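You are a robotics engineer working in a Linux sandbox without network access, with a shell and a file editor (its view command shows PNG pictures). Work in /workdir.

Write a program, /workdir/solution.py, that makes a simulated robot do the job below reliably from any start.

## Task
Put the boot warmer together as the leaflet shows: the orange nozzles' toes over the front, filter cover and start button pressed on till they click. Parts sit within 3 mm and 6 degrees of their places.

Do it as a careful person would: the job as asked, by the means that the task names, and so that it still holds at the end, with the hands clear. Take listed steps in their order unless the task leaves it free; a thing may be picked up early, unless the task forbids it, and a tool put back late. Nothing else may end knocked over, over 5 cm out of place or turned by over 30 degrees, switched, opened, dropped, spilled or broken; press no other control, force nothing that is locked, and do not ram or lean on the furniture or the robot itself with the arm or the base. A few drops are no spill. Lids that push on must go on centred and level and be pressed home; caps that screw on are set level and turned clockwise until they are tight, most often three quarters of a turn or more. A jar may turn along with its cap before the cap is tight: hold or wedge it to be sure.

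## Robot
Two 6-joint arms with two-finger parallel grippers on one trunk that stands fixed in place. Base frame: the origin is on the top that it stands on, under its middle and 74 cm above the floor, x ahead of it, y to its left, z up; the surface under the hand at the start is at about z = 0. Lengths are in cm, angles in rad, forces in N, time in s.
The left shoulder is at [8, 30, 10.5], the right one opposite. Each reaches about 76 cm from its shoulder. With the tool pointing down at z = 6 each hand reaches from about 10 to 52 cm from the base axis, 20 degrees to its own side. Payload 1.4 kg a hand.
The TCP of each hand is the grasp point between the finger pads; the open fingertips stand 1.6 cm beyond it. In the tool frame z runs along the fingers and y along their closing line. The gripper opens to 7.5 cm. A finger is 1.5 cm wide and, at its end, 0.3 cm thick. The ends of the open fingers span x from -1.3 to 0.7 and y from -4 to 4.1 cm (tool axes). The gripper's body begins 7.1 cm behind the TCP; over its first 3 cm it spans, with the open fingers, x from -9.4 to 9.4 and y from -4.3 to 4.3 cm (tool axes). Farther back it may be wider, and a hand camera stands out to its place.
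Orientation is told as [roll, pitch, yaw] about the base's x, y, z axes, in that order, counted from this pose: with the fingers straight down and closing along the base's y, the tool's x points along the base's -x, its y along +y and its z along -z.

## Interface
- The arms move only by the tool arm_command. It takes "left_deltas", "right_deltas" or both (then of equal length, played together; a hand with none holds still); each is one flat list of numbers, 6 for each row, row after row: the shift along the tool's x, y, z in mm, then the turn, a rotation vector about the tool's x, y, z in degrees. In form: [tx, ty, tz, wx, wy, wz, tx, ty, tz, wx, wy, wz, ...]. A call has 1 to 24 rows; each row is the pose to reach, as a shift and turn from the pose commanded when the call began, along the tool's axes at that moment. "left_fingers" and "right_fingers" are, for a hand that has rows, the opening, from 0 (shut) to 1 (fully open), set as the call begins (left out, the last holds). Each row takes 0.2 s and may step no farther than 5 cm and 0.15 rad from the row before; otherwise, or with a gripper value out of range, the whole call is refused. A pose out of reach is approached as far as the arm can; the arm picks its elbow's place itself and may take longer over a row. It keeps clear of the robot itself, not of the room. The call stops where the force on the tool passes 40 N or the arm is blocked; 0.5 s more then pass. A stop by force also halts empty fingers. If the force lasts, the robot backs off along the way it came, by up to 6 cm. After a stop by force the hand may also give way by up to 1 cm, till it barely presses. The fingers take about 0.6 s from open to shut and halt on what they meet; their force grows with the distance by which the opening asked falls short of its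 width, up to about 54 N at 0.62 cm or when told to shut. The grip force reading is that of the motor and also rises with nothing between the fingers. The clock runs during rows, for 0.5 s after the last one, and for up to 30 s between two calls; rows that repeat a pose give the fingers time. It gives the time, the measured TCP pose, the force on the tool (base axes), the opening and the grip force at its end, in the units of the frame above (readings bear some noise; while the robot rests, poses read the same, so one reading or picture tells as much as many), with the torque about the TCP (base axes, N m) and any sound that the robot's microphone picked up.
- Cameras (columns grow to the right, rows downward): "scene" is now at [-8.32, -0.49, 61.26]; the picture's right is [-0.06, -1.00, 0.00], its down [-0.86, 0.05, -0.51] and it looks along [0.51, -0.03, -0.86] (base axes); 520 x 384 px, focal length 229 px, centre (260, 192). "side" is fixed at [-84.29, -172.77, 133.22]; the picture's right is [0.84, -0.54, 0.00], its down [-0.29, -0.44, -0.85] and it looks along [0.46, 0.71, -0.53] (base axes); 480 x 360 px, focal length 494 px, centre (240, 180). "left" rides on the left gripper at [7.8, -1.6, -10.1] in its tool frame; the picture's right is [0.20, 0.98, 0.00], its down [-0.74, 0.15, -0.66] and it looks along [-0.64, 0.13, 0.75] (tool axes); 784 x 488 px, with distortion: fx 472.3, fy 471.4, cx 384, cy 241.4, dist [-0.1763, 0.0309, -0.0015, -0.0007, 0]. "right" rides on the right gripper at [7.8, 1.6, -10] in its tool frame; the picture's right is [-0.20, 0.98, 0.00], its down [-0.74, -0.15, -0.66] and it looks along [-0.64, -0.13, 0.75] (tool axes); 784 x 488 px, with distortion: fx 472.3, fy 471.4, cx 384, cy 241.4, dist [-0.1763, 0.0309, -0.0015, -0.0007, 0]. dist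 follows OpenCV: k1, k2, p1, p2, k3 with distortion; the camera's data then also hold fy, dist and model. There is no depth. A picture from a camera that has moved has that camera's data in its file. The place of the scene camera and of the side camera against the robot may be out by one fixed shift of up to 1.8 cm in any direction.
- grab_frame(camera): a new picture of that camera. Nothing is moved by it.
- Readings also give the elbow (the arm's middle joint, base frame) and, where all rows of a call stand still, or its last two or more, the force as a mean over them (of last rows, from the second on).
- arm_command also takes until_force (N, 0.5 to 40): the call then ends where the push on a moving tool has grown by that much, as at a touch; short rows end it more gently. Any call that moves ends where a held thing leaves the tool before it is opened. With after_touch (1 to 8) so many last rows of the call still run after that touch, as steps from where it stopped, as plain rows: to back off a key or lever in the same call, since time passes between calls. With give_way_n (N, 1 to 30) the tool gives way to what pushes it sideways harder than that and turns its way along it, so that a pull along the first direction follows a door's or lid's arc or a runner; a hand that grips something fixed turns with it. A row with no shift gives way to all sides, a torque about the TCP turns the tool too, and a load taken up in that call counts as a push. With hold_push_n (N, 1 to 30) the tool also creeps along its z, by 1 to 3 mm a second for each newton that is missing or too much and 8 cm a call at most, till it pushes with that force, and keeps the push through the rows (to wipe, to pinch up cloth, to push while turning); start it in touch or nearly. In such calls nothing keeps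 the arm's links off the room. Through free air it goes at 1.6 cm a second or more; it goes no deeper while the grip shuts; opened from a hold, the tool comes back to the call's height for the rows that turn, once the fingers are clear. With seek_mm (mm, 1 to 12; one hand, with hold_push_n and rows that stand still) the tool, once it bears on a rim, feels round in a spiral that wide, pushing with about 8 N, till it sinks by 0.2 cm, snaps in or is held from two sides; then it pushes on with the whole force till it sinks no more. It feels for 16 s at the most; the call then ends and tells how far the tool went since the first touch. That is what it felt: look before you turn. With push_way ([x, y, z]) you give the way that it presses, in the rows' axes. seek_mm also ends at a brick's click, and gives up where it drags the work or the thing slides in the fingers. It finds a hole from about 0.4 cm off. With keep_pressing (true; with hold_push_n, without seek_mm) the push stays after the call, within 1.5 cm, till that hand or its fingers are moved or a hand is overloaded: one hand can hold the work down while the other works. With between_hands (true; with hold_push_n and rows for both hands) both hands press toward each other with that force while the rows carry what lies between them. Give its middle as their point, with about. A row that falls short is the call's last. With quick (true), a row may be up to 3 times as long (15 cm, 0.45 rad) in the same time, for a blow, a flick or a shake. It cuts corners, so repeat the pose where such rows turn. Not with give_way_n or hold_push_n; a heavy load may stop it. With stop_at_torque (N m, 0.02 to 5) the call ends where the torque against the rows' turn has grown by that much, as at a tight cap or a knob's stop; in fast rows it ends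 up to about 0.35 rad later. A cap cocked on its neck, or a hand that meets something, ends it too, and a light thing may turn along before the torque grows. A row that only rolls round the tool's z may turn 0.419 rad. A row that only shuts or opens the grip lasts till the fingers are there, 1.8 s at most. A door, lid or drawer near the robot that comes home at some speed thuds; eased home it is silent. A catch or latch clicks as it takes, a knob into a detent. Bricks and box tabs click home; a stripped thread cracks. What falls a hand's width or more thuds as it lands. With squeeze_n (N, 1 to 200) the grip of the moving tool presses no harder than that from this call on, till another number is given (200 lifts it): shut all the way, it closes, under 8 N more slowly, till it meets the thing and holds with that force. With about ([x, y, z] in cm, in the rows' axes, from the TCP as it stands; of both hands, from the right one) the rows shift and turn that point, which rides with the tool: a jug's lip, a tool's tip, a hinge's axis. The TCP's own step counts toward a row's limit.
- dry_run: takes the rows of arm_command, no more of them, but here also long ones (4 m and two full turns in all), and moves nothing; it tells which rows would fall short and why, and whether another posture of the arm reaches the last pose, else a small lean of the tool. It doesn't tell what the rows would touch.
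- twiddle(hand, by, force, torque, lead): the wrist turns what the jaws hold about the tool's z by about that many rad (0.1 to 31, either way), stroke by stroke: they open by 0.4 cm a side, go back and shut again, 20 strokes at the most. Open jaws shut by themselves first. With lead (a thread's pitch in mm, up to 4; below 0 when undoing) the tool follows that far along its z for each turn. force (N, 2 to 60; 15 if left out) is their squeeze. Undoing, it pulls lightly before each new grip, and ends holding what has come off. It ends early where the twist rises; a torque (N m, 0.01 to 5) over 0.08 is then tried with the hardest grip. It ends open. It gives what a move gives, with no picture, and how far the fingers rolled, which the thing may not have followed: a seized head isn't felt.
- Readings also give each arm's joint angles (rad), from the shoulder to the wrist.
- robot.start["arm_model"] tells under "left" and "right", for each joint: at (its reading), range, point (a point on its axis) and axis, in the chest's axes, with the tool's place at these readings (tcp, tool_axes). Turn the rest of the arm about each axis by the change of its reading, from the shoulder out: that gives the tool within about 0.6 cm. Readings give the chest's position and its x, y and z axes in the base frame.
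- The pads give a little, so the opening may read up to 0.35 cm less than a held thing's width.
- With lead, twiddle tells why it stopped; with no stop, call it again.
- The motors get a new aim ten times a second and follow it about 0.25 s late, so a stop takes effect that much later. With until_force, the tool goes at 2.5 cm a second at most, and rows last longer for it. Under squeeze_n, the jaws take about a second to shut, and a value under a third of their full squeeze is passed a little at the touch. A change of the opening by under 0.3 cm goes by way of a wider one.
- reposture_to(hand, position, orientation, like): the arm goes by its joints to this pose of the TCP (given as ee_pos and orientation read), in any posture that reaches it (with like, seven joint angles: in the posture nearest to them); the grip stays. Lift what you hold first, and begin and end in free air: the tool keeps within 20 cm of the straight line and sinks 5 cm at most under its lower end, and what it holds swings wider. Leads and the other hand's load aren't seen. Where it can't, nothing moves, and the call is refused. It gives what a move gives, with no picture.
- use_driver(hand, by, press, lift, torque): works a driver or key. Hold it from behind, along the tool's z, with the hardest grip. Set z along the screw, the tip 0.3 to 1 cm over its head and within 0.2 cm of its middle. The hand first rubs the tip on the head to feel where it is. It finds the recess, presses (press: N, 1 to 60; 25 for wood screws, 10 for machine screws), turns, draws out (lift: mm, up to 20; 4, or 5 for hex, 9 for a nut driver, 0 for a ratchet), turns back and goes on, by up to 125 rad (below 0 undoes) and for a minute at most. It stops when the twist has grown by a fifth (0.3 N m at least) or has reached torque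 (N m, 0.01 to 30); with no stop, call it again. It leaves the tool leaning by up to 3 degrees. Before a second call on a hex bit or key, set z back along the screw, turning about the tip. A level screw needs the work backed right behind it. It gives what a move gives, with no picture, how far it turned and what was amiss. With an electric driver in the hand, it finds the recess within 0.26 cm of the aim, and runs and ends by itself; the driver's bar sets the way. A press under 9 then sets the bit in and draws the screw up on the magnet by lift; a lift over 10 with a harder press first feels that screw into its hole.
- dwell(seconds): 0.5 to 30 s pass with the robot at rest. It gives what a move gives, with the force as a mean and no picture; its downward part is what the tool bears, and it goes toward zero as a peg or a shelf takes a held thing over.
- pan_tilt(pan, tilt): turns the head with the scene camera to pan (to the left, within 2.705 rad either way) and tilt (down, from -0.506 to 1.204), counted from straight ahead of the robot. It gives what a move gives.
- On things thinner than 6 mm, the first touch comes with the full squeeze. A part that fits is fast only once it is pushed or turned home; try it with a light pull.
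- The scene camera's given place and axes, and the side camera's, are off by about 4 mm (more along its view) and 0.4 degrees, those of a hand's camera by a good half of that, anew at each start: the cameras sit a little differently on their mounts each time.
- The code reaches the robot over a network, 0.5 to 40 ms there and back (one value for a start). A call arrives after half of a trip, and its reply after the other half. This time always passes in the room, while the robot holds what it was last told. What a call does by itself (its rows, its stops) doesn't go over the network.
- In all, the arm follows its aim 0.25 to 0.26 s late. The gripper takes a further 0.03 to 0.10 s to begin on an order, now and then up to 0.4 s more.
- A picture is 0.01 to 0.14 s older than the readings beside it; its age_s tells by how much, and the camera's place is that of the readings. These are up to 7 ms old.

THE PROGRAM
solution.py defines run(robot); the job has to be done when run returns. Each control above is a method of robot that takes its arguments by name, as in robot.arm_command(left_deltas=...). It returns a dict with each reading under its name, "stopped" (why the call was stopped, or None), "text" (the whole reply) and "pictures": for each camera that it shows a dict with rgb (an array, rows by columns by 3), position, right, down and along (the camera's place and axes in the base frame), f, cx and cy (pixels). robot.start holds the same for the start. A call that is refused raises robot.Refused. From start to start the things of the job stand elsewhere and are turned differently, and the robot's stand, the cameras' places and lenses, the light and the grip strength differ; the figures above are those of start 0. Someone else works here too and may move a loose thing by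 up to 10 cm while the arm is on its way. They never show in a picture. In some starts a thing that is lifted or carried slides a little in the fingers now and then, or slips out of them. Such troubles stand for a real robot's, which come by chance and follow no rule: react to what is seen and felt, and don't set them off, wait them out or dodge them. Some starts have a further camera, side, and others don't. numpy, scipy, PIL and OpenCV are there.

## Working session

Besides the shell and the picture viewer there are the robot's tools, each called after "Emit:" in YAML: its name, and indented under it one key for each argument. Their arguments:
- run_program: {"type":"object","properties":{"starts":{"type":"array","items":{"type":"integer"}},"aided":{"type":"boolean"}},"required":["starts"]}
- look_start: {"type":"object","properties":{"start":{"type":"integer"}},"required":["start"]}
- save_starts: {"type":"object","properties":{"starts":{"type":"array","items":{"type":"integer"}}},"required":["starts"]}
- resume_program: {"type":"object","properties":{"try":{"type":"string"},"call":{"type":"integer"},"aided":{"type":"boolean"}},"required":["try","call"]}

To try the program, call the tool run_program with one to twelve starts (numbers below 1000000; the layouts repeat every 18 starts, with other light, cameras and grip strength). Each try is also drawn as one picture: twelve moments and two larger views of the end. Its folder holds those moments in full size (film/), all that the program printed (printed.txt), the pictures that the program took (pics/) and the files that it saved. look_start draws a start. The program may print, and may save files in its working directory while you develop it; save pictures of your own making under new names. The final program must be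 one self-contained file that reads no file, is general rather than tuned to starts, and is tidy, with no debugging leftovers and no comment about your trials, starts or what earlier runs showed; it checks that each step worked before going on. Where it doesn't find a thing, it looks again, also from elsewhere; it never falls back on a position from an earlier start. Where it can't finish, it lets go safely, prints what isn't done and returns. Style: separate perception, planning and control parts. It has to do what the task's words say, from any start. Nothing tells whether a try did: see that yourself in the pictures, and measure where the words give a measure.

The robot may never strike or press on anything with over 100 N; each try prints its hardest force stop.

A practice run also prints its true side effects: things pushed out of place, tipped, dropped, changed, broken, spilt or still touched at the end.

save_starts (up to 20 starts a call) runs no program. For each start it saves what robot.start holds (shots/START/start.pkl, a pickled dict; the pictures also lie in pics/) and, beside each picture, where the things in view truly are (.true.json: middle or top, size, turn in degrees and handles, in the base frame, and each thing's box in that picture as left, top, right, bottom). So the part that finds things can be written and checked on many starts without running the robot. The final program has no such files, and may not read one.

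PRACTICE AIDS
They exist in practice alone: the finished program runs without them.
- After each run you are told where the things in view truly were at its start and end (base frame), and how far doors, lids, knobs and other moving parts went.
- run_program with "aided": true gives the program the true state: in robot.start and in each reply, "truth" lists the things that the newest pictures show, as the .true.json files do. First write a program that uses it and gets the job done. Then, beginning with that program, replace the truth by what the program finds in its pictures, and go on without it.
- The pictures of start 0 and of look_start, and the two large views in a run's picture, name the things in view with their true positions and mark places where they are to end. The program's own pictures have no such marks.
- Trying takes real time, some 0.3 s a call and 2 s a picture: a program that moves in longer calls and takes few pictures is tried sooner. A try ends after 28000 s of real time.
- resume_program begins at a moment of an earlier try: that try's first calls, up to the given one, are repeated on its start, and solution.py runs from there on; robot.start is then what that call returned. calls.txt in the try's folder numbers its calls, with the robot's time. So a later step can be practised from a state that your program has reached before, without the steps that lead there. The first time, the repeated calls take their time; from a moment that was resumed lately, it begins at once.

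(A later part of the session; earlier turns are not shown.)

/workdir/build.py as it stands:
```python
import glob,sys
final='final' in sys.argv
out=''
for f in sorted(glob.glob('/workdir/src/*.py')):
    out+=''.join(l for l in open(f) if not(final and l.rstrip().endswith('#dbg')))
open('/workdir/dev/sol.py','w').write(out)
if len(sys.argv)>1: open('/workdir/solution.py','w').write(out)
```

Emit:
run_program:
  starts: [279,284,285,286,287,288,289,290,291,292,293,294]

```text
start 279: the program ran to its end; ended at 730 s after 459 calls; force stops 0; side effects: none; picture: runs/048_start279/film.png
truly, at the start (base frame, cm): boot warmer base middle [34.5, -9.7, 3.6], turned -91.0 degrees; drip pan middle [34.2, 11.8, 0.8], turned -1.0 degrees; long grey tube middle [16.7, 31.0, 5.2], turned 81.0 degrees; long grey tube middle [2.0, 15.9, 5.2], turned 115.0 degrees; long grey tube middle [39.7, -31.6, 5.2], turned -69.0 degrees; long grey tube middle [41.6, -45.0, 5.2], turned -14.0 degrees; short black tube middle [40.0, 22.9, 3.7], turned 163.0 degrees; orange boot nozzle middle [30.0, 21.0, 3.2], turned -66.0 degrees; teal glove nozzle middle [21.0, 23.9, 3.4], turned -68.0 degrees; short black tube middle [30.8, -51.0, 3.7], turned 26.0 degrees; orange boot nozzle middle [34.2, -38.6, 3.2], turned -85.0 degrees; teal glove nozzle middle [29.6, -32.3, 3.4], turned -102.0 degrees; air filter middle [16.0, -24.9, 1.6], turned -111.0 degrees; cedar cartridge middle [6.1, -6.6, 1.6], turned -139.0 degrees; filter cover middle [19.9, -48.7, 1.9], turned -4.0 degrees; start button middle [31.3, 34.6, 0.9], turned 34.0 degrees
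truly, at the end (base frame, cm): boot warmer base middle [34.5, -9.7, 3.6], turned -91.0 degrees; drip pan middle [38.6, -9.8, 5.8], turned -91.0 degrees; long grey tube middle [38.9, 1.0, 10.6], turned 95.0 degrees; long grey tube middle [38.7, -6.2, 10.6], turned -145.0 degrees; long grey tube middle [38.7, -13.4, 10.6], turned -69.0 degrees; long grey tube middle [38.5, -20.5, 10.6], turned 16.0 degrees; short black tube middle [38.8, 1.0, 17.6], turned 145.0 degrees; orange boot nozzle middle [37.5, 1.0, 22.6], turned -91.0 degrees; teal glove nozzle middle [38.7, -6.1, 17.3], turned -139.0 degrees; short black tube middle [38.5, -20.6, 17.6], turned 65.0 degrees; orange boot nozzle middle [37.3, -20.6, 22.6], turned -91.0 degrees; teal glove nozzle middle [38.7, -13.4, 17.3], turned -47.0 degrees; air filter middle [29.9, -0.4, 6.6], turned 69.0 degrees; filter cover middle [29.8, -2.6, 6.9], turned 90.0 degrees; start button middle [29.3, -19.1, 5.9], turned 5.0 degrees
truly, parts that move: light switch rocker turns from -7 (shut) to 7 (open) degrees: 7 at the start, 7 to 7 on the way, 7 at the end
Setback: the filter cover is not where it was.
The boot warmer is put together.

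start 284: the program ran to its end; ended at 747 s after 458 calls; force stops 0; side effects: none; picture: runs/048_start284/film.png
truly, at the start (base frame, cm): boot warmer base middle [23.3, -6.6, 3.6], turned 167.0 degrees; drip pan middle [32.7, 11.5, 0.8], turned -5.0 degrees; long grey tube middle [46.6, 21.6, 5.2], turned -53.0 degrees; long grey tube middle [22.2, 35.9, 5.2], turned 2.0 degrees; long grey tube middle [28.3, -24.0, 5.2], turned -43.0 degrees; long grey tube middle [46.2, -52.3, 5.2], turned -112.0 degrees; short black tube middle [39.2, 19.9, 3.7], turned 107.0 degrees; orange boot nozzle middle [25.5, 20.8, 3.2], turned -94.0 degrees; teal glove nozzle middle [36.8, 29.5, 3.4], turned 20.0 degrees; short black tube middle [39.5, -26.5, 3.7], turned 127.0 degrees; orange boot nozzle middle [31.6, -36.7, 3.2], turned -96.0 degrees; teal glove nozzle middle [30.5, -30.5, 3.4], turned -84.0 degrees; air filter middle [13.0, -23.9, 1.6], turned -72.0 degrees; cedar cartridge middle [40.3, -44.6, 1.6], turned -40.0 degrees; filter cover middle [25.3, -48.8, 1.9], turned 67.0 degrees; start button middle [11.8, 17.1, 0.9], turned -93.0 degrees
truly, at the end (base frame, cm): boot warmer base middle [23.3, -6.6, 3.6], turned 167.0 degrees; drip pan middle [22.3, -10.8, 5.8], turned -13.0 degrees; long grey tube middle [18.8, -9.9, 10.6], turned -143.0 degrees; long grey tube middle [11.9, -8.3, 10.6], turned -131.0 degrees; long grey tube middle [32.9, -13.1, 10.6], turned -22.0 degrees; long grey tube middle [25.9, -11.5, 10.6], turned -25.0 degrees; short black tube middle [11.9, -8.3, 17.6], turned 85.0 degrees; orange boot nozzle middle [33.2, -11.9, 22.6], turned 166.0 degrees; teal glove nozzle middle [26.0, -11.5, 17.3], turned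 -36.0 degrees; short black tube middle [32.9, -13.2, 17.6], turned 149.0 degrees; orange boot nozzle middle [12.2, -7.0, 22.6], turned 167.0 degrees; teal glove nozzle middle [18.9, -9.9, 17.3], turned -92.0 degrees; cedar cartridge middle [29.0, -3.1, 6.6], turned 53.0 degrees; filter cover middle [31.2, -3.5, 6.9], turned 167.0 degrees; start button middle [15.2, 0.4, 5.9], turned -134.0 degrees
The boot warmer is put together.

start 285: the program ran to its end; ended at 742 s after 468 calls; force stops 0; side effects: none; picture: runs/048_start285/film.png
truly, at the start (base frame, cm): boot warmer base middle [34.8, -14.0, 3.6], turned -89.0 degrees; drip pan middle [45.4, 18.5, 0.8], turned 98.0 degrees; long grey tube middle [49.7, -2.0, 5.2], turned 104.0 degrees; long grey tube middle [20.1, -6.4, 5.2], turned 103.0 degrees; long grey tube middle [43.8, -38.7, 5.2], turned -156.0 degrees; long grey tube middle [20.8, -33.9, 5.2], turned -147.0 degrees; short black tube middle [14.6, 18.6, 3.7], turned -135.0 degrees; orange boot nozzle middle [14.1, 9.1, 3.2], turned -122.0 degrees; teal glove nozzle middle [22.5, 17.0, 3.4], turned -144.0 degrees; short black tube middle [56.3, -41.7, 3.7], turned 18.0 degrees; orange boot nozzle middle [34.2, -42.7, 3.2], turned 124.0 degrees; teal glove nozzle middle [35.4, -33.9, 3.4], turned -91.0 degrees; air filter middle [16.6, -23.9, 1.6], turned -80.0 degrees; cedar cartridge middle [10.9, -42.5, 1.6], turned 77.0 degrees; filter cover middle [31.1, -57.0, 1.9], turned 126.0 degrees; start button middle [35.9, 17.9, 0.9], turned 36.0 degrees
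truly, at the end (base frame, cm): boot warmer base middle [34.8, -14.0, 3.6], turned -89.0 degrees; drip pan middle [39.1, -13.9, 5.8], turned 91.0 degrees; long grey tube middle [38.8, -3.2, 10.6], turned 104.0 degrees; long grey tube middle [39.2, -17.6, 10.6], turned 43.0 degrees; long grey tube middle [39.3, -24.7, 10.6], turned -128.0 degrees; long grey tube middle [38.9, -10.3, 10.6], turned -85.0 degrees; short black tube middle [38.8, -3.2, 17.6], turned -151.0 degrees; orange boot nozzle middle [37.9, -24.8, 22.6], turned -89.0 degrees; teal glove nozzle middle [39.1, -17.5, 17.3], turned 139.0 degrees; short black tube middle [39.3, -24.7, 17.6], turned 30.0 degrees; orange boot nozzle middle [37.4, -3.2, 22.6], turned -89.0 degrees; teal glove nozzle middle [39.0, -10.3, 17.3], turned -122.0 degrees; air filter middle [29.9, -5.0, 6.6], turned -142.0 degrees; filter cover middle [29.9, -7.1, 6.9], turned -88.0 degrees; start button middle [30.1, -23.6, 5.9], turned -6.0 degrees
The boot warmer is put together.

start 286: the program ran to its end; ended at 835 s after 519 calls; force stops 0; side effects: none; picture: runs/048_start286/film.png
truly, at the start (base frame, cm): boot warmer base middle [39.1, -23.1, 3.6], turned -86.0 degrees; drip pan middle [37.8, -3.1, 0.8], turned 0.0 degrees; long grey tube middle [46.0, 7.8, 5.2], turned -54.0 degrees; long grey tube middle [52.7, 19.3, 5.2], turned 24.0 degrees; long grey tube middle [48.8, -50.2, 5.2], turned 95.0 degrees; long grey tube middle [14.4, -33.1, 5.2], turned 85.0 degrees; short black tube middle [7.8, -9.3, 3.7], turned 59.0 degrees; orange boot nozzle middle [28.9, 5.3, 3.2], turned 152.0 degrees; teal glove nozzle middle [37.1, 12.7, 3.4], turned -71.0 degrees; short black tube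 middle [11.7, -47.1, 3.7], turned -78.0 degrees; orange boot nozzle middle [29.2, -53.1, 3.2], turned -78.0 degrees; teal glove nozzle middle [36.6, -43.8, 3.4], turned -89.0 degrees; air filter middle [19.8, -45.1, 1.6], turned 9.0 degrees; cedar cartridge middle [25.2, -60.4, 1.6], turned -38.0 degrees; filter cover middle [41.5, -58.9, 1.9], turned -25.0 degrees; start button middle [36.3, 19.6, 0.9], turned -53.0 degrees
truly, at the end (base frame, cm): boot warmer base middle [39.1, -23.1, 3.6], turned -86.0 degrees; drip pan middle [43.3, -22.7, 5.8], turned 94.0 degrees; long grey tube middle [43.9, -33.6, 10.6], turned -110.0 degrees; long grey tube middle [43.5, -26.4, 10.6], turned -39.0 degrees; long grey tube middle [43.1, -19.3, 10.6], turned 136.0 degrees; long grey tube middle [42.6, -12.0, 10.6], turned -72.0 degrees; short black tube middle [44.0, -33.5, 17.6], turned 3.0 degrees; orange boot nozzle middle [41.3, -12.2, 22.6], turned -86.0 degrees; teal glove nozzle middle [43.5, -26.4, 17.3], turned -139.0 degrees; short black tube middle [42.6, -12.1, 17.6], turned 33.0 degrees; orange boot nozzle middle [42.7, -33.6, 22.6], turned -86.0 degrees; teal glove nozzle middle [43.0, -19.3, 17.3], turned -101.0 degrees; air filter middle [33.7, -14.2, 6.6], turned 109.0 degrees; filter cover middle [33.9, -16.4, 6.9], turned 93.0 degrees; start button middle [34.7, -32.9, 5.9], turned -72.0 degrees; leaflet middle [64.2, -23.9, 13.3], turned -88.0 degrees
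truly, parts that move: light switch rocker turns from -7 (shut) to 7 (open) degrees: 7 at the start, 7 to 7 on the way, 7 at the end
Setback: the right arm was held up.
The boot warmer is put together.

start 287: the program ran to its end; ended at 808 s after 504 calls; force stops 0; side effects: none; picture: runs/048_start287/film.png
truly, at the start (base frame, cm): boot warmer base middle [28.9, -15.4, 3.6], turned 176.0 degrees; drip pan middle [27.2, 8.2, 0.8], turned 9.0 degrees; long grey tube middle [38.8, 21.4, 5.2], turned 1.0 degrees; long grey tube middle [9.0, 7.6, 5.2], turned 13.0 degrees; long grey tube middle [35.1, -44.6, 5.2], turned 110.0 degrees; long grey tube middle [49.3, -27.4, 5.2], turned 75.0 degrees; short black tube middle [56.6, 26.5, 3.7], turned 136.0 degrees; orange boot nozzle middle [22.1, 20.0, 3.2], turned 157.0 degrees; teal glove nozzle middle [41.0, 32.0, 3.4], turned -87.0 degrees; short black tube middle [51.2, -52.8, 3.7], turned 149.0 degrees; orange boot nozzle middle [41.8, -36.8, 3.2], turned -92.0 degrees; teal glove nozzle middle [36.7, -30.2, 3.4], turned -109.0 degrees; air filter middle [27.9, -35.2, 1.6], turned -116.0 degrees; cedar cartridge middle [43.1, -53.6, 1.6], turned 99.0 degrees; filter cover middle [25.1, -51.2, 1.9], turned 170.0 degrees; start button middle [32.5, 26.9, 0.9], turned -54.0 degrees
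truly, at the end (base frame, cm): boot warmer base middle [28.9, -15.4, 3.6], turned 176.0 degrees; drip pan middle [28.5, -19.7, 5.8], turned -4.0 degrees; long grey tube middle [25.1, -19.3, 10.6], turned -78.0 degrees; long grey tube middle [17.9, -18.8, 10.6], turned -40.0 degrees; long grey tube middle [39.4, -20.2, 10.6], turned 146.0 degrees; long grey tube middle [32.3, -19.9, 10.6], turned 93.0 degrees; short black tube middle [17.9, -18.9, 17.6], turned 51.0 degrees; orange boot nozzle middle [18.0, -17.5, 22.6], turned 176.0 degrees; teal glove nozzle middle [32.3, -19.9, 17.3], turned -152.0 degrees; short black tube middle [39.4, -20.1, 17.6], turned 146.0 degrees; orange boot nozzle middle [39.4, -18.9, 22.6], turned 177.0 degrees; teal glove nozzle middle [25.0, -19.3, 17.3], turned -108.0 degrees; air filter middle [38.4, -11.2, 6.6], turned -79.0 degrees; cedar cartridge middle [33.9, -10.9, 6.6], turned -179.0 degrees; filter cover middle [36.2, -11.1, 6.9], turned 176.0 degrees; start button middle [19.8, -9.8, 5.9], turned -111.0 degrees
Setback: the drip pan is not where it was.
The boot warmer is put together.

start 288: the program ran to its end; ended at 717 s after 462 calls; force stops 0; side effects: none; picture: runs/048_start288/film.png
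truly, at the start (base frame, cm): boot warmer base middle [32.5, -10.4, 3.6], turned -169.0 degrees; drip pan middle [35.4, 7.9, 0.8], turned -3.0 degrees; long grey tube middle [45.7, 22.8, 5.2], turned 136.0 degrees; long grey tube middle [7.7, 14.9, 5.2], turned -146.0 degrees; long grey tube middle [17.3, -38.9, 5.2], turned 23.0 degrees; long grey tube middle [50.1, -42.5, 5.2], turned -57.0 degrees; short black tube middle [25.3, 36.1, 3.7], turned -178.0 degrees; orange boot nozzle middle [23.5, 16.8, 3.2], turned -104.0 degrees; teal glove nozzle middle [37.9, 19.4, 3.4], turned -91.0 degrees; short black tube middle [22.8, -28.9, 3.7], turned -133.0 degrees; orange boot nozzle middle [29.6, -44.0, 3.2], turned -95.0 degrees; teal glove nozzle middle [35.8, -37.5, 3.4], turned -76.0 degrees; air filter middle [30.3, -28.5, 1.6], turned -110.0 degrees; cedar cartridge middle [49.7, -34.7, 1.6], turned -58.0 degrees; filter cover middle [40.5, -51.3, 1.9], turned 95.0 degrees; start button middle [23.7, 23.0, 0.9], turned -87.0 degrees
truly, at the end (base frame, cm): boot warmer base middle [32.5, -10.4, 3.6], turned -169.0 degrees; drip pan middle [33.3, -14.6, 5.8], turned 11.0 degrees; long grey tube middle [22.8, -16.7, 10.6], turned 72.0 degrees; long grey tube middle [36.8, -13.9, 10.6], turned 135.0 degrees; long grey tube middle [29.8, -15.2, 10.6], turned 107.0 degrees; long grey tube middle [43.9, -12.3, 10.6], turned -14.0 degrees; short black tube middle [22.8, -16.7, 17.6], turned 65.0 degrees; orange boot nozzle middle [22.5, -15.4, 22.6], turned -169.0 degrees; teal glove nozzle middle [29.8, -15.2, 17.3], turned -116.0 degrees; short black tube middle [43.9, -12.3, 17.6], turned -112.0 degrees; orange boot nozzle middle [43.6, -11.1, 22.6],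 turned -168.0 degrees; teal glove nozzle middle [36.8, -13.8, 17.3], turned -15.0 degrees; air filter middle [40.5, -3.8, 6.6], turned -65.0 degrees; cedar cartridge middle [36.2, -4.8, 6.6], turned -1.0 degrees; filter cover middle [38.4, -4.3, 6.9], turned -169.0 degrees; start button middle [22.2, -7.4, 5.9], turned 147.0 degrees
Setback: the left arm was held up.
The boot warmer is put together.

start 289: the program ran to its end; ended at 817 s after 510 calls; force stops 0; side effects: none; picture: runs/048_start289/film.png
truly, at the start (base frame, cm): boot warmer base middle [34.3, 18.4, 3.6], turned 167.0 degrees; drip pan middle [41.3, 38.7, 0.8], turned -2.0 degrees; long grey tube middle [46.4, 48.1, 5.2], turned 176.0 degrees; long grey tube middle [14.7, 61.9, 5.2], turned 14.0 degrees; long grey tube middle [48.3, -5.2, 5.2], turned 18.0 degrees; long grey tube middle [34.6, 2.4, 5.2], turned -92.0 degrees; short black tube middle [33.5, 64.7, 3.7], turned 137.0 degrees; orange boot nozzle middle [21.3, 42.4, 3.2], turned -68.0 degrees; teal glove nozzle middle [22.6, 51.0, 3.4], turned -91.0 degrees; short black tube middle [30.8, -21.3, 3.7], turned -166.0 degrees; orange boot nozzle middle [26.0, -14.6, 3.2], turned -104.0 degrees; teal glove nozzle middle [41.5, -7.2, 3.4], turned -170.0 degrees; air filter middle [20.1, 1.4, 1.6], turned -96.0 degrees; cedar cartridge middle [48.1, 1.0, 1.6], turned 35.0 degrees; filter cover middle [44.5, -21.5, 1.9], turned 173.0 degrees; start button middle [26.0, 57.4, 0.9], turned -128.0 degrees
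truly, at the end (base frame, cm): boot warmer base middle [34.3, 18.4, 3.6], turned 167.0 degrees; drip pan middle [33.3, 14.3, 5.8], turned -12.0 degrees; long grey tube middle [36.8, 13.5, 10.6], turned 127.0 degrees; long grey tube middle [43.9, 12.0, 10.6], turned -85.0 degrees; long grey tube middle [22.7, 16.7, 10.6], turned 72.0 degrees; long grey tube middle [29.8, 15.1, 10.6], turned -77.0 degrees; short black tube middle [43.8, 11.9, 17.6], turned 95.0 degrees; orange boot nozzle middle [22.9, 18.0, 22.6], turned 167.0 degrees; teal glove nozzle middle [29.8, 15.1, 17.3], turned -174.0 degrees; short black tube middle [22.7, 16.7, 17.6], turned -133.0 degrees; orange boot nozzle middle [44.0, 13.2, 22.6], turned 167.0 degrees; teal glove nozzle middle [36.8, 13.5, 17.3], turned -156.0 degrees; air filter middle [44.2, 21.1, 6.6], turned -52.0 degrees; cedar cartridge middle [39.9, 22.1, 6.6], turned 117.0 degrees; filter cover middle [42.1, 21.6, 6.9], turned -12.0 degrees; start button middle [26.1, 25.4, 5.9], turned 167.0 degrees
Setback: the filter cover is not where it was.
Setback: the filter cover has not come up with the fingers.
The boot warmer is put together.

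start 290: the program ran to its end; ended at 721 s after 465 calls; force stops 0; side effects: none; picture: runs/048_start290/film.png
truly, at the start (base frame, cm): boot warmer base middle [16.3, 1.2, 3.6], turned -85.0 degrees; drip pan middle [35.0, 1.0, 0.8], turned 84.0 degrees; long grey tube middle [46.9, 5.9, 5.2], turned -43.0 degrees; long grey tube middle [20.4, 24.0, 5.2], turned 67.0 degrees; long grey tube middle [20.7, -20.1, 5.2], turned 155.0 degrees; long grey tube middle [40.5, -52.1, 5.2], turned -28.0 degrees; short black tube middle [36.8, 40.9, 3.7], turned 125.0 degrees; orange boot nozzle middle [29.5, 23.4, 3.2], turned -83.0 degrees; teal glove nozzle middle [37.7, 33.0, 3.4], turned 122.0 degrees; short black tube middle [55.8, -32.8, 3.7], turned 13.0 degrees; orange boot nozzle middle [37.9, -32.5, 3.2], turned -76.0 degrees; teal glove nozzle middle [40.2, -20.8, 3.4], turned -115.0 degrees; air filter middle [30.1, -32.0, 1.6], turned -81.0 degrees; cedar cartridge middle [25.6, -41.8, 1.6], turned 73.0 degrees; filter cover middle [34.9, -42.4, 1.9], turned -87.0 degrees; start button middle [22.4, 32.2, 0.9], turned -85.0 degrees
truly, at the end (base frame, cm): boot warmer base middle [16.3, 1.2, 3.6], turned -85.0 degrees; drip pan middle [20.4, 1.6, 5.8], turned 95.0 degrees; long grey tube middle [20.1, 5.1, 10.6], turned -63.0 degrees; long grey tube middle [19.5, 12.2, 10.6], turned 8.0 degrees; long grey tube middle [21.4, -9.2, 10.6], turned -153.0 degrees; long grey tube middle [20.8, -2.1, 10.6], turned 67.0 degrees; short black tube middle [19.5, 12.2, 17.6], turned 60.0 degrees; orange boot nozzle middle [20.1, -9.4, 22.6], turned -85.0 degrees; teal glove nozzle middle [20.1, 5.1, 17.3], turned 62.0 degrees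; short black tube middle [21.4, -9.2, 17.6], turned 70.0 degrees; orange boot nozzle middle [18.2, 12.1, 22.6], turned -86.0 degrees; teal glove nozzle middle [20.8, -2.1, 17.3], turned -68.0 degrees; air filter middle [10.8, 9.9, 6.6], turned 9.0 degrees; cedar cartridge middle [11.2, 5.5, 6.6], turned -178.0 degrees; filter cover middle [10.9, 7.8, 6.9], turned 95.0 degrees; start button middle [12.1, -8.7, 5.9], turned 156.0 degrees
The boot warmer is put together.

start 291: the program ran to its end; ended at 845 s after 502 calls; force stops 0; side effects: none; picture: runs/048_start291/film.png
truly, at the start (base frame, cm): boot warmer base middle [26.1, 3.2, 3.6], turned 157.0 degrees; drip pan middle [37.8, 26.9, 0.8], turned 0.0 degrees; long grey tube middle [16.7, 25.8, 5.2], turned 24.0 degrees; long grey tube middle [45.4, 48.0, 5.2], turned -82.0 degrees; long grey tube middle [43.6, -15.6, 5.2], turned 140.0 degrees; long grey tube middle [28.0, -23.7, 5.2], turned 77.0 degrees; short black tube middle [13.1, 47.6, 3.7], turned -138.0 degrees; orange boot nozzle middle [21.4, 36.8, 3.2], turned -99.0 degrees; teal glove nozzle middle [36.2, 36.8, 3.4], turned -87.0 degrees; short black tube middle [42.8, -44.4, 3.7], turned 139.0 degrees; orange boot nozzle middle [39.2, -23.6, 3.2], turned -100.0 degrees; teal glove nozzle middle [34.5, -15.9, 3.4], turned 99.0 degrees; air filter middle [21.6, -14.6, 1.6], turned -120.0 degrees; cedar cartridge middle [48.8, -24.1, 1.6], turned -51.0 degrees; filter cover middle [25.2, -32.4, 1.9], turned -9.0 degrees; start button middle [28.7, 37.8, 0.9], turned -63.0 degrees
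truly, at the end (base frame, cm): boot warmer base middle [26.1, 3.2, 3.6], turned 157.0 degrees; drip pan middle [24.5, -0.6, 5.8], turned -23.0 degrees; long grey tube middle [14.6, 3.5, 10.6], turned 175.0 degrees; long grey tube middle [27.8, -2.0, 10.6], turned -165.0 degrees; long grey tube middle [21.1, 0.8, 10.6], turned 179.0 degrees; long grey tube middle [34.4, -4.8, 10.6], turned 102.0 degrees; short black tube middle [14.5, 3.5, 17.6], turned 59.0 degrees; orange boot nozzle middle [15.0, 4.7, 22.6], turned 158.0 degrees; teal glove nozzle middle [21.1, 0.7, 17.3], turned -155.0 degrees; short black tube middle [34.3, -4.7, 17.6], turned -139.0 degrees; orange boot nozzle middle [34.7, -3.5, 22.6], turned 158.0 degrees; teal glove nozzle middle [27.8, -2.0, 17.3], turned 128.0 degrees; air filter middle [36.4, 4.1, 6.6], turned -85.0 degrees; cedar cartridge middle [32.3, 5.8, 6.6], turned -13.0 degrees; filter cover middle [34.4, 5.0, 6.9], turned 157.0 degrees; start button middle [19.3, 11.5, 5.9], turned -132.0 degrees
Setback: the filter cover is not where it was.
The boot warmer is put together.

start 292: the program ran to its end; ended at 762 s after 482 calls; force stops 0; side effects: none; picture: runs/048_start292/film.png
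truly, at the start (base frame, cm): boot warmer base middle [40.0, 7.3, 3.6], turned -91.0 degrees; drip pan middle [37.6, 28.1, 0.8], turned 0.0 degrees; long grey tube middle [48.3, 35.7, 5.2], turned 42.0 degrees; long grey tube middle [22.3, 19.9, 5.2], turned -11.0 degrees; long grey tube middle [43.3, -14.5, 5.2], turned 71.0 degrees; long grey tube middle [28.6, -39.4, 5.2], turned -124.0 degrees; short black tube middle [54.8, 50.6, 3.7], turned 37.0 degrees; orange boot nozzle middle [21.8, 36.3, 3.2], turned -113.0 degrees; teal glove nozzle middle [36.9, 35.3, 3.4], turned -92.0 degrees; short black tube middle [45.3, -38.7, 3.7], turned 28.0 degrees; orange boot nozzle middle [41.8, -24.5, 3.2], turned -50.0 degrees; teal glove nozzle middle [33.8, -16.3, 3.4], turned -18.0 degrees; air filter middle [18.3, -8.2, 1.6], turned -123.0 degrees; cedar cartridge middle [57.9, -25.7, 1.6], turned -9.0 degrees; filter cover middle [19.3, -26.0, 1.9], turned -24.0 degrees; start button middle [32.2, 43.4, 0.9], turned -78.0 degrees
truly, at the end (base frame, cm): boot warmer base middle [40.0, 7.3, 3.6], turned -91.0 degrees; drip pan middle [44.1, 7.1, 5.8], turned -91.0 degrees; long grey tube middle [44.4, 18.0, 10.6], turned 10.0 degrees; long grey tube middle [44.1, 3.7, 10.6], turned -30.0 degrees; long grey tube middle [44.2, 10.8, 10.6], turned 115.0 degrees; long grey tube middle [43.9, -3.6, 10.6], turned -66.0 degrees; short black tube middle [44.4, 17.9, 17.6], turned 6.0 degrees; orange boot nozzle middle [43.1, 17.9, 22.6], turned -91.0 degrees; teal glove nozzle middle [44.3, 10.8, 17.3], turned -140.0 degrees; short black tube middle [43.9, -3.6, 17.6], turned 81.0 degrees; orange boot nozzle middle [42.6, -3.5, 22.6], turned -91.0 degrees; teal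 glove nozzle middle [44.2, 3.7, 17.3], turned 0.0 degrees; air filter middle [35.5, 16.6, 6.6], turned -68.0 degrees; cedar cartridge middle [35.3, 12.1, 6.6], turned 33.0 degrees; filter cover middle [35.4, 14.4, 6.9], turned 89.0 degrees; start button middle [34.8, -2.1, 5.9], turned -155.0 degrees
Setback: the left arm was held up.
Setback: the left arm was held up.
The boot warmer is put together.

start 293: the program ran to its end; ended at 769 s after 467 calls; force stops 0; side effects: none; picture: runs/048_start293/film.png
truly, at the start (base frame, cm): boot warmer base middle [28.0, -20.6, 3.6], turned 7.0 degrees; drip pan middle [37.6, -4.7, 0.8], turned 4.0 degrees; long grey tube middle [44.4, 6.6, 5.2], turned -19.0 degrees; long grey tube middle [15.0, 10.7, 5.2], turned -37.0 degrees; long grey tube middle [17.1, -40.5, 5.2], turned 160.0 degrees; long grey tube middle [32.4, -38.0, 5.2], turned 163.0 degrees; short black tube middle [14.3, -2.7, 3.7], turned 164.0 degrees; orange boot nozzle middle [27.9, 6.8, 3.2], turned -88.0 degrees; teal glove nozzle middle [39.1, 15.3, 3.4], turned -94.0 degrees; short black tube middle [44.0, -35.6, 3.7], turned -25.0 degrees; orange boot nozzle middle [38.0, -55.7, 3.2], turned 105.0 degrees; teal glove nozzle middle [40.5, -45.2, 3.4], turned -119.0 degrees; air filter middle [30.0, -50.2, 1.6], turned -65.0 degrees; cedar cartridge middle [57.0, -55.1, 1.6], turned -108.0 degrees; filter cover middle [20.5, -64.4, 1.9], turned -37.0 degrees; start button middle [30.4, 15.3, 0.9], turned -21.0 degrees
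truly, at the end (base frame, cm): boot warmer base middle [28.0, -20.6, 3.6], turned 7.0 degrees; drip pan middle [27.6, -16.5, 5.8], turned 7.0 degrees; long grey tube middle [16.8, -17.7, 10.6], turned -68.0 degrees; long grey tube middle [38.3, -15.2, 10.6], turned -90.0 degrees; long grey tube middle [23.9, -16.9, 10.6], turned -157.0 degrees; long grey tube middle [31.1, -16.1, 10.6], turned -166.0 degrees; short black tube middle [16.8, -17.7, 17.6], turned 172.0 degrees; orange boot nozzle middle [38.4, -16.6, 22.6], turned 7.0 degrees; teal glove nozzle middle [23.9, -16.9, 17.3], turned -151.0 degrees; short black tube middle [38.2, -15.2, 17.6], turned -22.0 degrees; orange boot nozzle middle [16.9, -18.9, 22.6], turned 7.0 degrees; teal glove nozzle middle [31.1, -16.1, 17.3], turned -80.0 degrees; air filter middle [19.6, -26.5, 6.6], turned 37.0 degrees; cedar cartridge middle [23.9, -25.9, 6.6], turned -87.0 degrees; filter cover middle [21.6, -26.2, 6.9], turned 7.0 degrees; start button middle [38.0, -24.5, 5.9], turned -71.0 degrees
Setback: the air filter is not where it was.
The boot warmer is put together.

start 294: the program ran to its end; ended at 719 s after 446 calls; force stops 0; side effects: none; picture: runs/048_start294/film.png
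truly, at the start (base frame, cm): boot warmer base middle [18.9, 4.1, 3.6], turned 80.0 degrees; drip pan middle [31.9, 25.7, 0.8], turned -2.0 degrees; long grey tube middle [61.3, 41.6, 5.2], turned 158.0 degrees; long grey tube middle [33.1, 52.9, 5.2], turned -170.0 degrees; long grey tube middle [51.8, -32.8, 5.2], turned 90.0 degrees; long grey tube middle [40.8, 1.1, 5.2], turned -144.0 degrees; short black tube middle [41.5, 14.5, 3.7], turned 22.0 degrees; orange boot nozzle middle [24.6, 34.6, 3.2], turned -95.0 degrees; teal glove nozzle middle [37.5, 40.4, 3.4], turned 48.0 degrees; short black tube middle [41.1, -37.1, 3.7], turned 103.0 degrees; orange boot nozzle middle [41.4, -27.7, 3.2], turned -97.0 degrees; teal glove nozzle middle [40.9, -6.0, 3.4], turned -64.0 degrees; air filter middle [32.7, -16.5, 1.6], turned -119.0 degrees; cedar cartridge middle [14.6, -22.6, 1.6], turned -115.0 degrees; filter cover middle [23.2, -28.3, 1.9], turned 13.0 degrees; start button middle [29.7, 41.4, 0.9], turned -120.0 degrees
truly, at the end (base frame, cm): boot warmer base middle [18.9, 4.1, 3.6], turned 80.0 degrees; drip pan middle [14.8, 4.9, 5.8], turned -100.0 degrees; long grey tube middle [12.9, -5.7, 10.6], turned 50.0 degrees; long grey tube middle [14.2, 1.3, 10.6], turned 90.0 degrees; long grey tube middle [16.6, 15.4, 10.6], turned 169.0 degrees; long grey tube middle [15.4, 8.4, 10.6], turned -103.0 degrees; short black tube middle [12.9, -5.7, 17.6], turned -40.0 degrees; orange boot nozzle middle [14.3, -5.9, 22.6], turned 81.0 degrees; teal glove nozzle middle [14.2, 1.3, 17.3], turned -52.0 degrees; short black tube middle [16.6, 15.5, 17.6], turned -177.0 degrees; orange boot nozzle middle [17.9, 15.3, 22.6], turned 81.0 degrees; teal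 glove nozzle middle [15.4, 8.4, 17.3], turned -19.0 degrees; air filter middle [22.1, -5.8, 6.6], turned -88.0 degrees; cedar cartridge middle [22.8, -1.3, 6.6], turned -164.0 degrees; filter cover middle [22.4, -3.6, 6.9], turned 80.0 degrees; start button middle [25.5, 12.6, 5.9], turned 131.0 degrees
The boot warmer is put together.
```

```bash
cd /workdir; for s in 286 288 292; do echo == $s; grep -B9 -A3 "SETBACK" runs/048_start$s/log.txt | cut -c1-200; done
```

```text
== 286
#244 LOOK 82 right grey:0.86/0.9 teal:1.00/0.2 grey:0.88/0.5 
  pick moved 0.21 aside 0.24 back 2.5
#245 423 r n5 [44.97  6.94  8.63] lag [-0.06 -0.16  0.22] [ 0.1 -0.1 -0.4] F [-2 -3 -1] o6.19 g0   
#246 LOOK 83 right grey:0.79/0.9 teal:0.99/0.4 grey:0.84/0.4 
  pick moved 0.13 aside 0.10 back 0.0
#247 425 r n4 [45.82  7.81  6.13] lag [-0.14 -0.3   0.03] [-0.3  0.  -0.1] F [-3 -2  0] o6.19 g0   
#248 426 r n2 [46.18  8.26  6.38] lag [ 0.04 -0.04  0.14] [ 0.  -0.3  0.3] F [-3 -3 -1] o6.19 g0   
#249 426 r n2 [46.1   8.16  6.23] lag [0.15 0.13 0.09] [ 0.2 -0.2  0.3] F [0 1 1] o6.19 g0   
#250 427 r n2 [45.78  7.76  5.45] lag [-0.06 -0.09 -0.79] [-0.4  0.7  0.3] F [1 2 0] o6.19 g0   
SETBACK the right arm was held up
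CHECKPOINT 250
#251 434 r n24 [ 47.89 -33.83  33.86] lag [ 0.28 -0.12  0.02] [0.1 0.4 0.2] F [ 1  1 -1] o6.19 g0   
#252 435 r n6 [ 34.72 -43.21  37.09] lag [-0.18  0.19 -0.04] [0.1 0.5 0.3] F [ 0 -2  2] o6.19 g0   
== 288
#379 LOOK 126 scene base:0.75/0.2 pan:0.86/0.6 grey:0.75/0.5 grey:0.83/0.5 grey:0.95/0.3 black:0.83/1.0 cover:0.94/1.0 grey:0.97/0.3 teal:0.92/1.0 orang:0.86/1.0 teal:0.90/1.0 black:0.89/1.0 orang:0.7
TRANSFER orange nozzle left at [25.  16.5  0. ] -> slot [ 23.  -16.8  19.9] lean 0 tilt 50 wide 5.7 cost 2.9 real 1056s
#380 598 l n16 [19.63 17.77  9.67] lag [ 0.09 -0.08  0.23] [-0.2 -0.1 -0.4] F [1 0 0] o5.68 g0 {'fingers': 0.76}  
#381 LOOK 127 left base:0.86/0.2 pan:0.93/0.1 orang:0.93/0.8 cover:0.92/1.0 grey:0.99/0.3 grey:0.99/0.4 teal:0.98/0.4 black:0.90/0.8 
  pick moved 0.15 aside 0.32 back 2.5
#382 600 l n5 [22.36 17.2   6.92] lag [-0.    0.09  0.32] [-0.3 -0.5  0.5] F [-1  1  1] o5.68 g0   
#383 LOOK 128 left base:0.84/0.2 pan:0.83/0.0 orang:0.90/0.9 cover:0.94/1.0 grey:0.95/0.2 grey:0.99/0.4 teal:0.93/0.2 black:0.72/0.6 
  pick moved 0.11 aside 0.11 back 0.0
#384 601 l n4 [22.36 17.18  6.91] lag [0. 0. 0.] [0. 0. 0.] F [-1  1  1] o5.68 g0   
SETBACK the left arm was held up
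CHECKPOINT 384
#385 603 l n7 [22.4  17.07 10.64] lag [ 0.03 -0.11 -0.27] [ 0.1  0.2 -0.2] F [-1  1 -5] o5.68 g0   
#386 607 l n15 [33.61 43.56 39.73] lag [ 0.36 -0.44 -0.15] [ 0.1  0.4 -0.3] F [2 2 5] o5.68 g0   
== 292
TRANSFER drip pan left at [37.7 28.1 -0. ] -> slot [44.3  7.2  5. ] lean 0 tilt 5 wide 6.7 cost 3.0 real 108s
#26 61 l n16 [39.7  28.12  8.37] lag [-0.11 -0.05 -0.05] [ 0.1 -0.3 -0.2] F [-3  0  0] o6.7 g0 {'fingers': 0.89}  
#27 LOOK 7 left fing:0.84/0.9 pan:0.98/0.6 base:0.84/0.1 grey:0.90/0.1 teal:0.98/1.0 black:0.95/0.3 butto:0.99/0.5 
  pick moved 0.04 aside 0.12 back 2.5
#28 63 l n5 [39.52 28.15  4.77] lag [-0.04  0.02  0.3 ] [ 0.1 -0.3 -0.1] F [1 0 1] o6.7 g0   
#29 LOOK 8 left pan:0.97/0.5 base:0.79/0.1 teal:0.98/1.0 black:0.99/0.2 
  pick moved 0.04 aside 0.01 back 0.0
#30 65 l n4 [40.14 28.59  3.63] lag [0.86 0.52 2.05] [ 2.1 -2.9  0.2] F [ 3 -2 11] o6.7 g0   
#31 66 l n3 [40.13 28.63  3.79] lag [-0.02  0.03  0.16] [ 0.2  0.1 -0. ] F [-2  0  0] o6.7 g0   
SETBACK the left arm was held up
CHECKPOINT 31
#32 69 l n9 [40.29 28.62  9.2 ] lag [ 0.01  0.13 -0.42] [ 0.2  0.4 -0. ] F [ 0 -1  0] o6.7 g0   
#33 72 l n15 [33.95 43.54 38.36] lag [-0.19  0.08 -0.16] [-0.2  0.3  0. ] F [0 0 1] o6.7 g0   
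--
#244 LOOK 79 scene base:0.83/0.5 pan:0.87/0.9 grey:0.85/1.0 cover:0.85/1.0 grey:0.89/1.0 grey:0.90/1.0 grey:0.85/1.0 orang:0.95/1.0 orang:0.97/1.0 teal:0.97/1.0 teal:0.98/1.0 black:0.84/1.0 black:0.81
TRANSFER grey tube left at [22.4 19.6 -0. ] -> slot [44.4 10.4  5.8] lean 0 tilt 20 wide 6.2 cost 0.0 real 730s
#245 425 l n16 [20.72 20.84 12.52] lag [ 0.13 -0.03  0.12] [-0.2 -0.2  0.2] F [1 0 0] o6.19 g0 {'fingers': 0.83}  
#246 LOOK 80 left base:0.90/0.2 pan:0.83/0.2 grey:0.90/0.9 orang:0.97/0.2 cover:0.93/0.8 grey:0.99/0.1 teal:0.98/1.0 teal:0.99/1.0 orang:0.99/0.3 black:0.96/0.7 
  pick moved 0.27 aside 0.12 back 2.5
#247 428 l n5 [21.61 20.2   8.49] lag [-0.08  0.08  0.02] [0.  0.2 0.2] F [-3  0 -2] o6.19 g0   
#248 LOOK 81 left base:0.83/0.0 pan:0.84/0.1 grey:0.86/1.0 cover:0.92/0.4 teal:0.99/0.7 teal:0.97/0.4 black:0.99/0.2 
  pick moved 0.27 aside 0.28 back 0.0
#249 429 l n4 [21.86 19.98  8.15] lag [0. 0. 0.] [0. 0. 0.] F [ 3 -2  4] o6.19 g0   
SETBACK the left arm was held up
CHECKPOINT 249
#250 434 l n20 [34.33 43.14 37.83] lag [ 0.14  0.1  -0.5 ] [-0.2  0.3 -0.3] F [-2  1 -5] o6.19 g0   
#251 435 l n0 [34.26 43.07 38.2 ] lag [ 0.07  0.03 -0.13] [ 0.  -0.  -0.1] F [ 0  2 -1] o6.19 g0   
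```

```bash
cd /workdir; grep -n "SETBACK\|TRANSFER filter\|FOUND\|IMPASSE\|DOUBT" runs/048_start289/log.txt | cut -c1-200; grep -B16 -A22 "SETBACK the filter cover has not" runs/048_start289/log.txt | cut -c1-220
```

```text
11:FOUND base[34.5 18.6  3.4]t0 pan[41.3 39.   0.8]t0 leafl[63.7 10.7 12.5]t0 teal[41.5 -7.2  3.4]t0 teal[22.6 51.5  3.4]t0 cedar[48.2  1.1  1.6]t0 air[20.1  1.4  1.6]t0 grey[46.6 48.4  5.2]t0 grey[48
30:FOUND grey[14.7 62.1  5.2]t0 black[33.7 65.   3.7]t0 orang[ 26.1 -14.4   3.2]t0 butto[26.1 57.6  0.9]t0 MISSING []
128:TRANSFER filter cover right at [ 44.9 -21.4  -0. ] -> table [16.5 -7.5  0. ] lean 0 tilt 10 wide 7.5 cost 3.1 real 364s
151:TRANSFER filter cover left at [16.5 -7.5 -0. ] -> slot [42.4 21.8  5.3] lean 0 tilt 10 wide 7.5 cost 0.0 real 415s
154:SETBACK the filter cover is not where it was
159:FOUND cover[11.9 -3.7  1.9]t0 MISSING []
160:TRANSFER filter cover left at [11.9 -3.7  0. ] -> slot [42.4 21.8  5.3] lean 0 tilt 30 wide 7.5 cost 0.8 real 452s
172:SETBACK the filter cover has not come up with the fingers
176:TRANSFER filter cover left at [12.1 -3.5  3. ] -> table [21.  0.  0.] lean 0 tilt 30 wide 7.5 cost 6.0 real 478s
189:FOUND cover[21.1  0.   1.9]t0 MISSING []
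190:TRANSFER filter cover left at [21.1 -0.   0. ] -> slot [42.4 21.8  5.3] lean 0 tilt 50 wide 7.5 cost 1.7 real 507s
#132 250 l n23 [33.13 43.92 39.66] lag [-0.02  0.18 -0.24] [0.1 0.1 0.3] F [-1 -3 -7] o7.47 g0   
#133 250 l n0 [33.18 43.78 39.76] lag [ 0.03  0.04 -0.14] [0.1 0.  0. ] F [-1  1 -2] o7.47 g0   
#134 LOOK 45 scene base:0.90/0.9 pan:0.82/0.9 cover:0.70/1.0*? grey:0.92/1.0 grey:0.91/1.0 orang:0.81/1.0 orang:0.85/1.0 grey:0.93/1.0 black:0.87/1.0 teal:0.93/1.0 teal:0.98/1.0 black:0.90/0.3 air:1.00/0.7 cedar:0.94/0.7
FOUND cover[11.9 -3.7  1.9]t0 MISSING []
TRANSFER filter cover left at [11.9 -3.7  0. ] -> slot [42.4 21.8  5.3] lean 0 tilt 30 wide 7.5 cost 0.8 real 452s
#135 259 l n22 [12.14 -0.49  8.16] lag [ 0.11 -0.05  0.23] [-0.2 -0.1  0.1] F [ 2 -2  2] o7.47 g0 {'fingers': 1.0}  
#136 LOOK 46 left cover:0.96/0.9 orang:0.98/0.6 
  pick moved 0.23 aside 0.11 back 2.5
#137 261 l n5 [12.03 -2.44  4.48] lag [ 0.06 -0.02  0.21] [-0.  -0.1 -0. ] F [1 1 1] o7.47 g0   
#138 LOOK 47 left cover:0.90/1.0 orang:0.97/0.4 
  pick moved 0.23 aside 0.12 back 0.0
#139 263 l n4 [11.95 -3.74  2.41] lag [-0.02 -0.02  0.25] [-0.1  0.2 -0.2] F [1 0 2] o7.47 g0   
#140 264 l n2 [12.01 -3.59  2.2 ] lag [-0.08 -0.01  0.14] [-0.3  0.3 -0.2] F [0 0 0] o7.47 g0   
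#141 266 l n3 [12.09 -3.57  2.2 ] lag [-0.    0.01  0.13] [-0.2  0.  -0. ] F [ 0 -1  1] o5.22 g34 {'n': 40, 'fingers': 0.0}  
#142 267 l n4 [12.07 -3.51  5.22] lag [-0.03  0.08 -0.35] [0.5 0.1 0. ] F [ 1  0 -2] o5.22 g34   
#143 LOOK 48 left cover:0.48/0.7 orang:0.96/0.7 black:0.91/0.2 | err LOST:cover
SETBACK the filter cover has not come up with the fingers
CHECKPOINT 143
#144 269 l n3 [12.08 -3.5   5.21] lag [-0.02  0.08 -0.34] [0.5 0.1 0. ] F [ 1 -1  0] o5.22 g33 {'n': 40, 'fingers': 0.0}  
#145 LOOK 49 scene base:0.83/0.4 pan:0.83/0.3 cover:0.79/0.1? grey:0.89/0.7 grey:0.91/1.0 [ALIAS orang 0.70/0.6>0.72/0.6] orang:0.70/0.6 grey:0.84/0.6 black:0.88/1.0 teal:0.94/1.0 air:1.00/0.7 cedar:0.94/0.7 | err LOST:c
TRANSFER filter cover left at [12.1 -3.5  3. ] -> table [21.  0.  0.] lean 0 tilt 30 wide 7.5 cost 6.0 real 478s
#146 271 l n7 [20.79  0.    5.44] lag [-0.21  0.02 -0.26] [ 0.5  0.4 -0.3] F [ 0 -2 -1] o5.22 g34   
#147 LOOK 50 left cover:0.45/0.8? grey:0.95/0.8 [ALIAS orang 0.52/0.6>0.53/0.6] orang:0.52/0.6 grey:0.97/0.1 teal:1.00/0.3 black:0.79/0.5 | err LOST:cover
#148 274 l n5 [21.18  0.12  3.68] lag [-0.06  0.19  0.18] [ 0.1  0.3 -0.2] F [-1  0  0] o5.22 g34   
#149 275 l n4 [20.99 -0.02  2.33] lag [-0.08  0.17  0.02] [ 0.4  0.1 -0.1] F [ 0  1 -1] o5.22 g34   
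#150 276 l n2 [21.14  0.02  2.19] lag [0.05 0.19 0.16] [ 0.4 -0.2  0.2] F [-2  3  3] o5.22 g34   
#151 278 l n3 [21.08 -0.05  2.15] lag [-0.01  0.12  0.12] [ 0.1 -0.   0.1] F [0 0 1] o6.62 g0 {'fingers': 0.88}  
#152 279 l n7 [19.48  2.81  7.39] lag [ 0.03  0.12 -0.25] [0.2 0.2 0.1] F [-1  2 -2] o6.62 g0   
#153 LOOK 51 left base:0.64/0.1 pan:0.91/0.1 cover:0.93/0.9 grey:0.97/0.6 orang:0.94/0.8 black:0.86/0.6 
CHECKPOINT 153
#154 284 l n19 [33.36 43.74 39.64] lag [ 0.22  0.   -0.27] [-0.2  0.3  0.2] F [ 0  0 -2] o6.62 g0   
#155 285 l n0 [33.27 43.79 39.74] lag [ 0.14  0.05 -0.17] [-0.1  0.2  0.2] F [ 1 -1 -1] o6.62 g0   
#156 LOOK 52 scene base:0.89/0.9 pan:0.82/0.9 cover:0.93/1.0 grey:0.92/1.0 grey:0.92/1.0 [ALIAS orang 0.74/1.0>0.77/1.0] orang:0.74/1.0 orang:0.84/1.0 grey:0.93/1.0 black:0.86/1.0 teal:0.93/1.0 teal:0.98/1.0 black:0.88/0
FOUND cover[21.1  0.   1.9]t0 MISSING []
TRANSFER filter cover left at [21.1 -0.   0. ] -> slot [42.4 21.8  5.3] lean 0 tilt 50 wide 7.5 cost 1.7 real 507s
#157 291 l n21 [18.72  4.44  6.69] lag [0.09 0.14 0.21] [ 0.   0.1 -0. ] F [ 0 -1  0] o7.44 g0 {'fingers': 1.0}  
#158 LOOK 53 left base:0.94/0.2 pan:0.96/0.3 cover:0.84/0.9 grey:0.97/0.6 orang:0.92/0.7 teal:1.00/0.4 black:0.93/0.2 
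  pick moved 0.02 aside 0.18 back 2.5
#159 293 l n5 [19.94  1.79  3.57] lag [-0.16  0.34 -0.19] [0.4 0.3 0.1] F [-2  1 -1] o7.44 g0   
```

```bash
cd /workdir; python3 build.py final; cp solution.py dev/cand_049.py; grep -c dbg solution.py
```

```text
0
```

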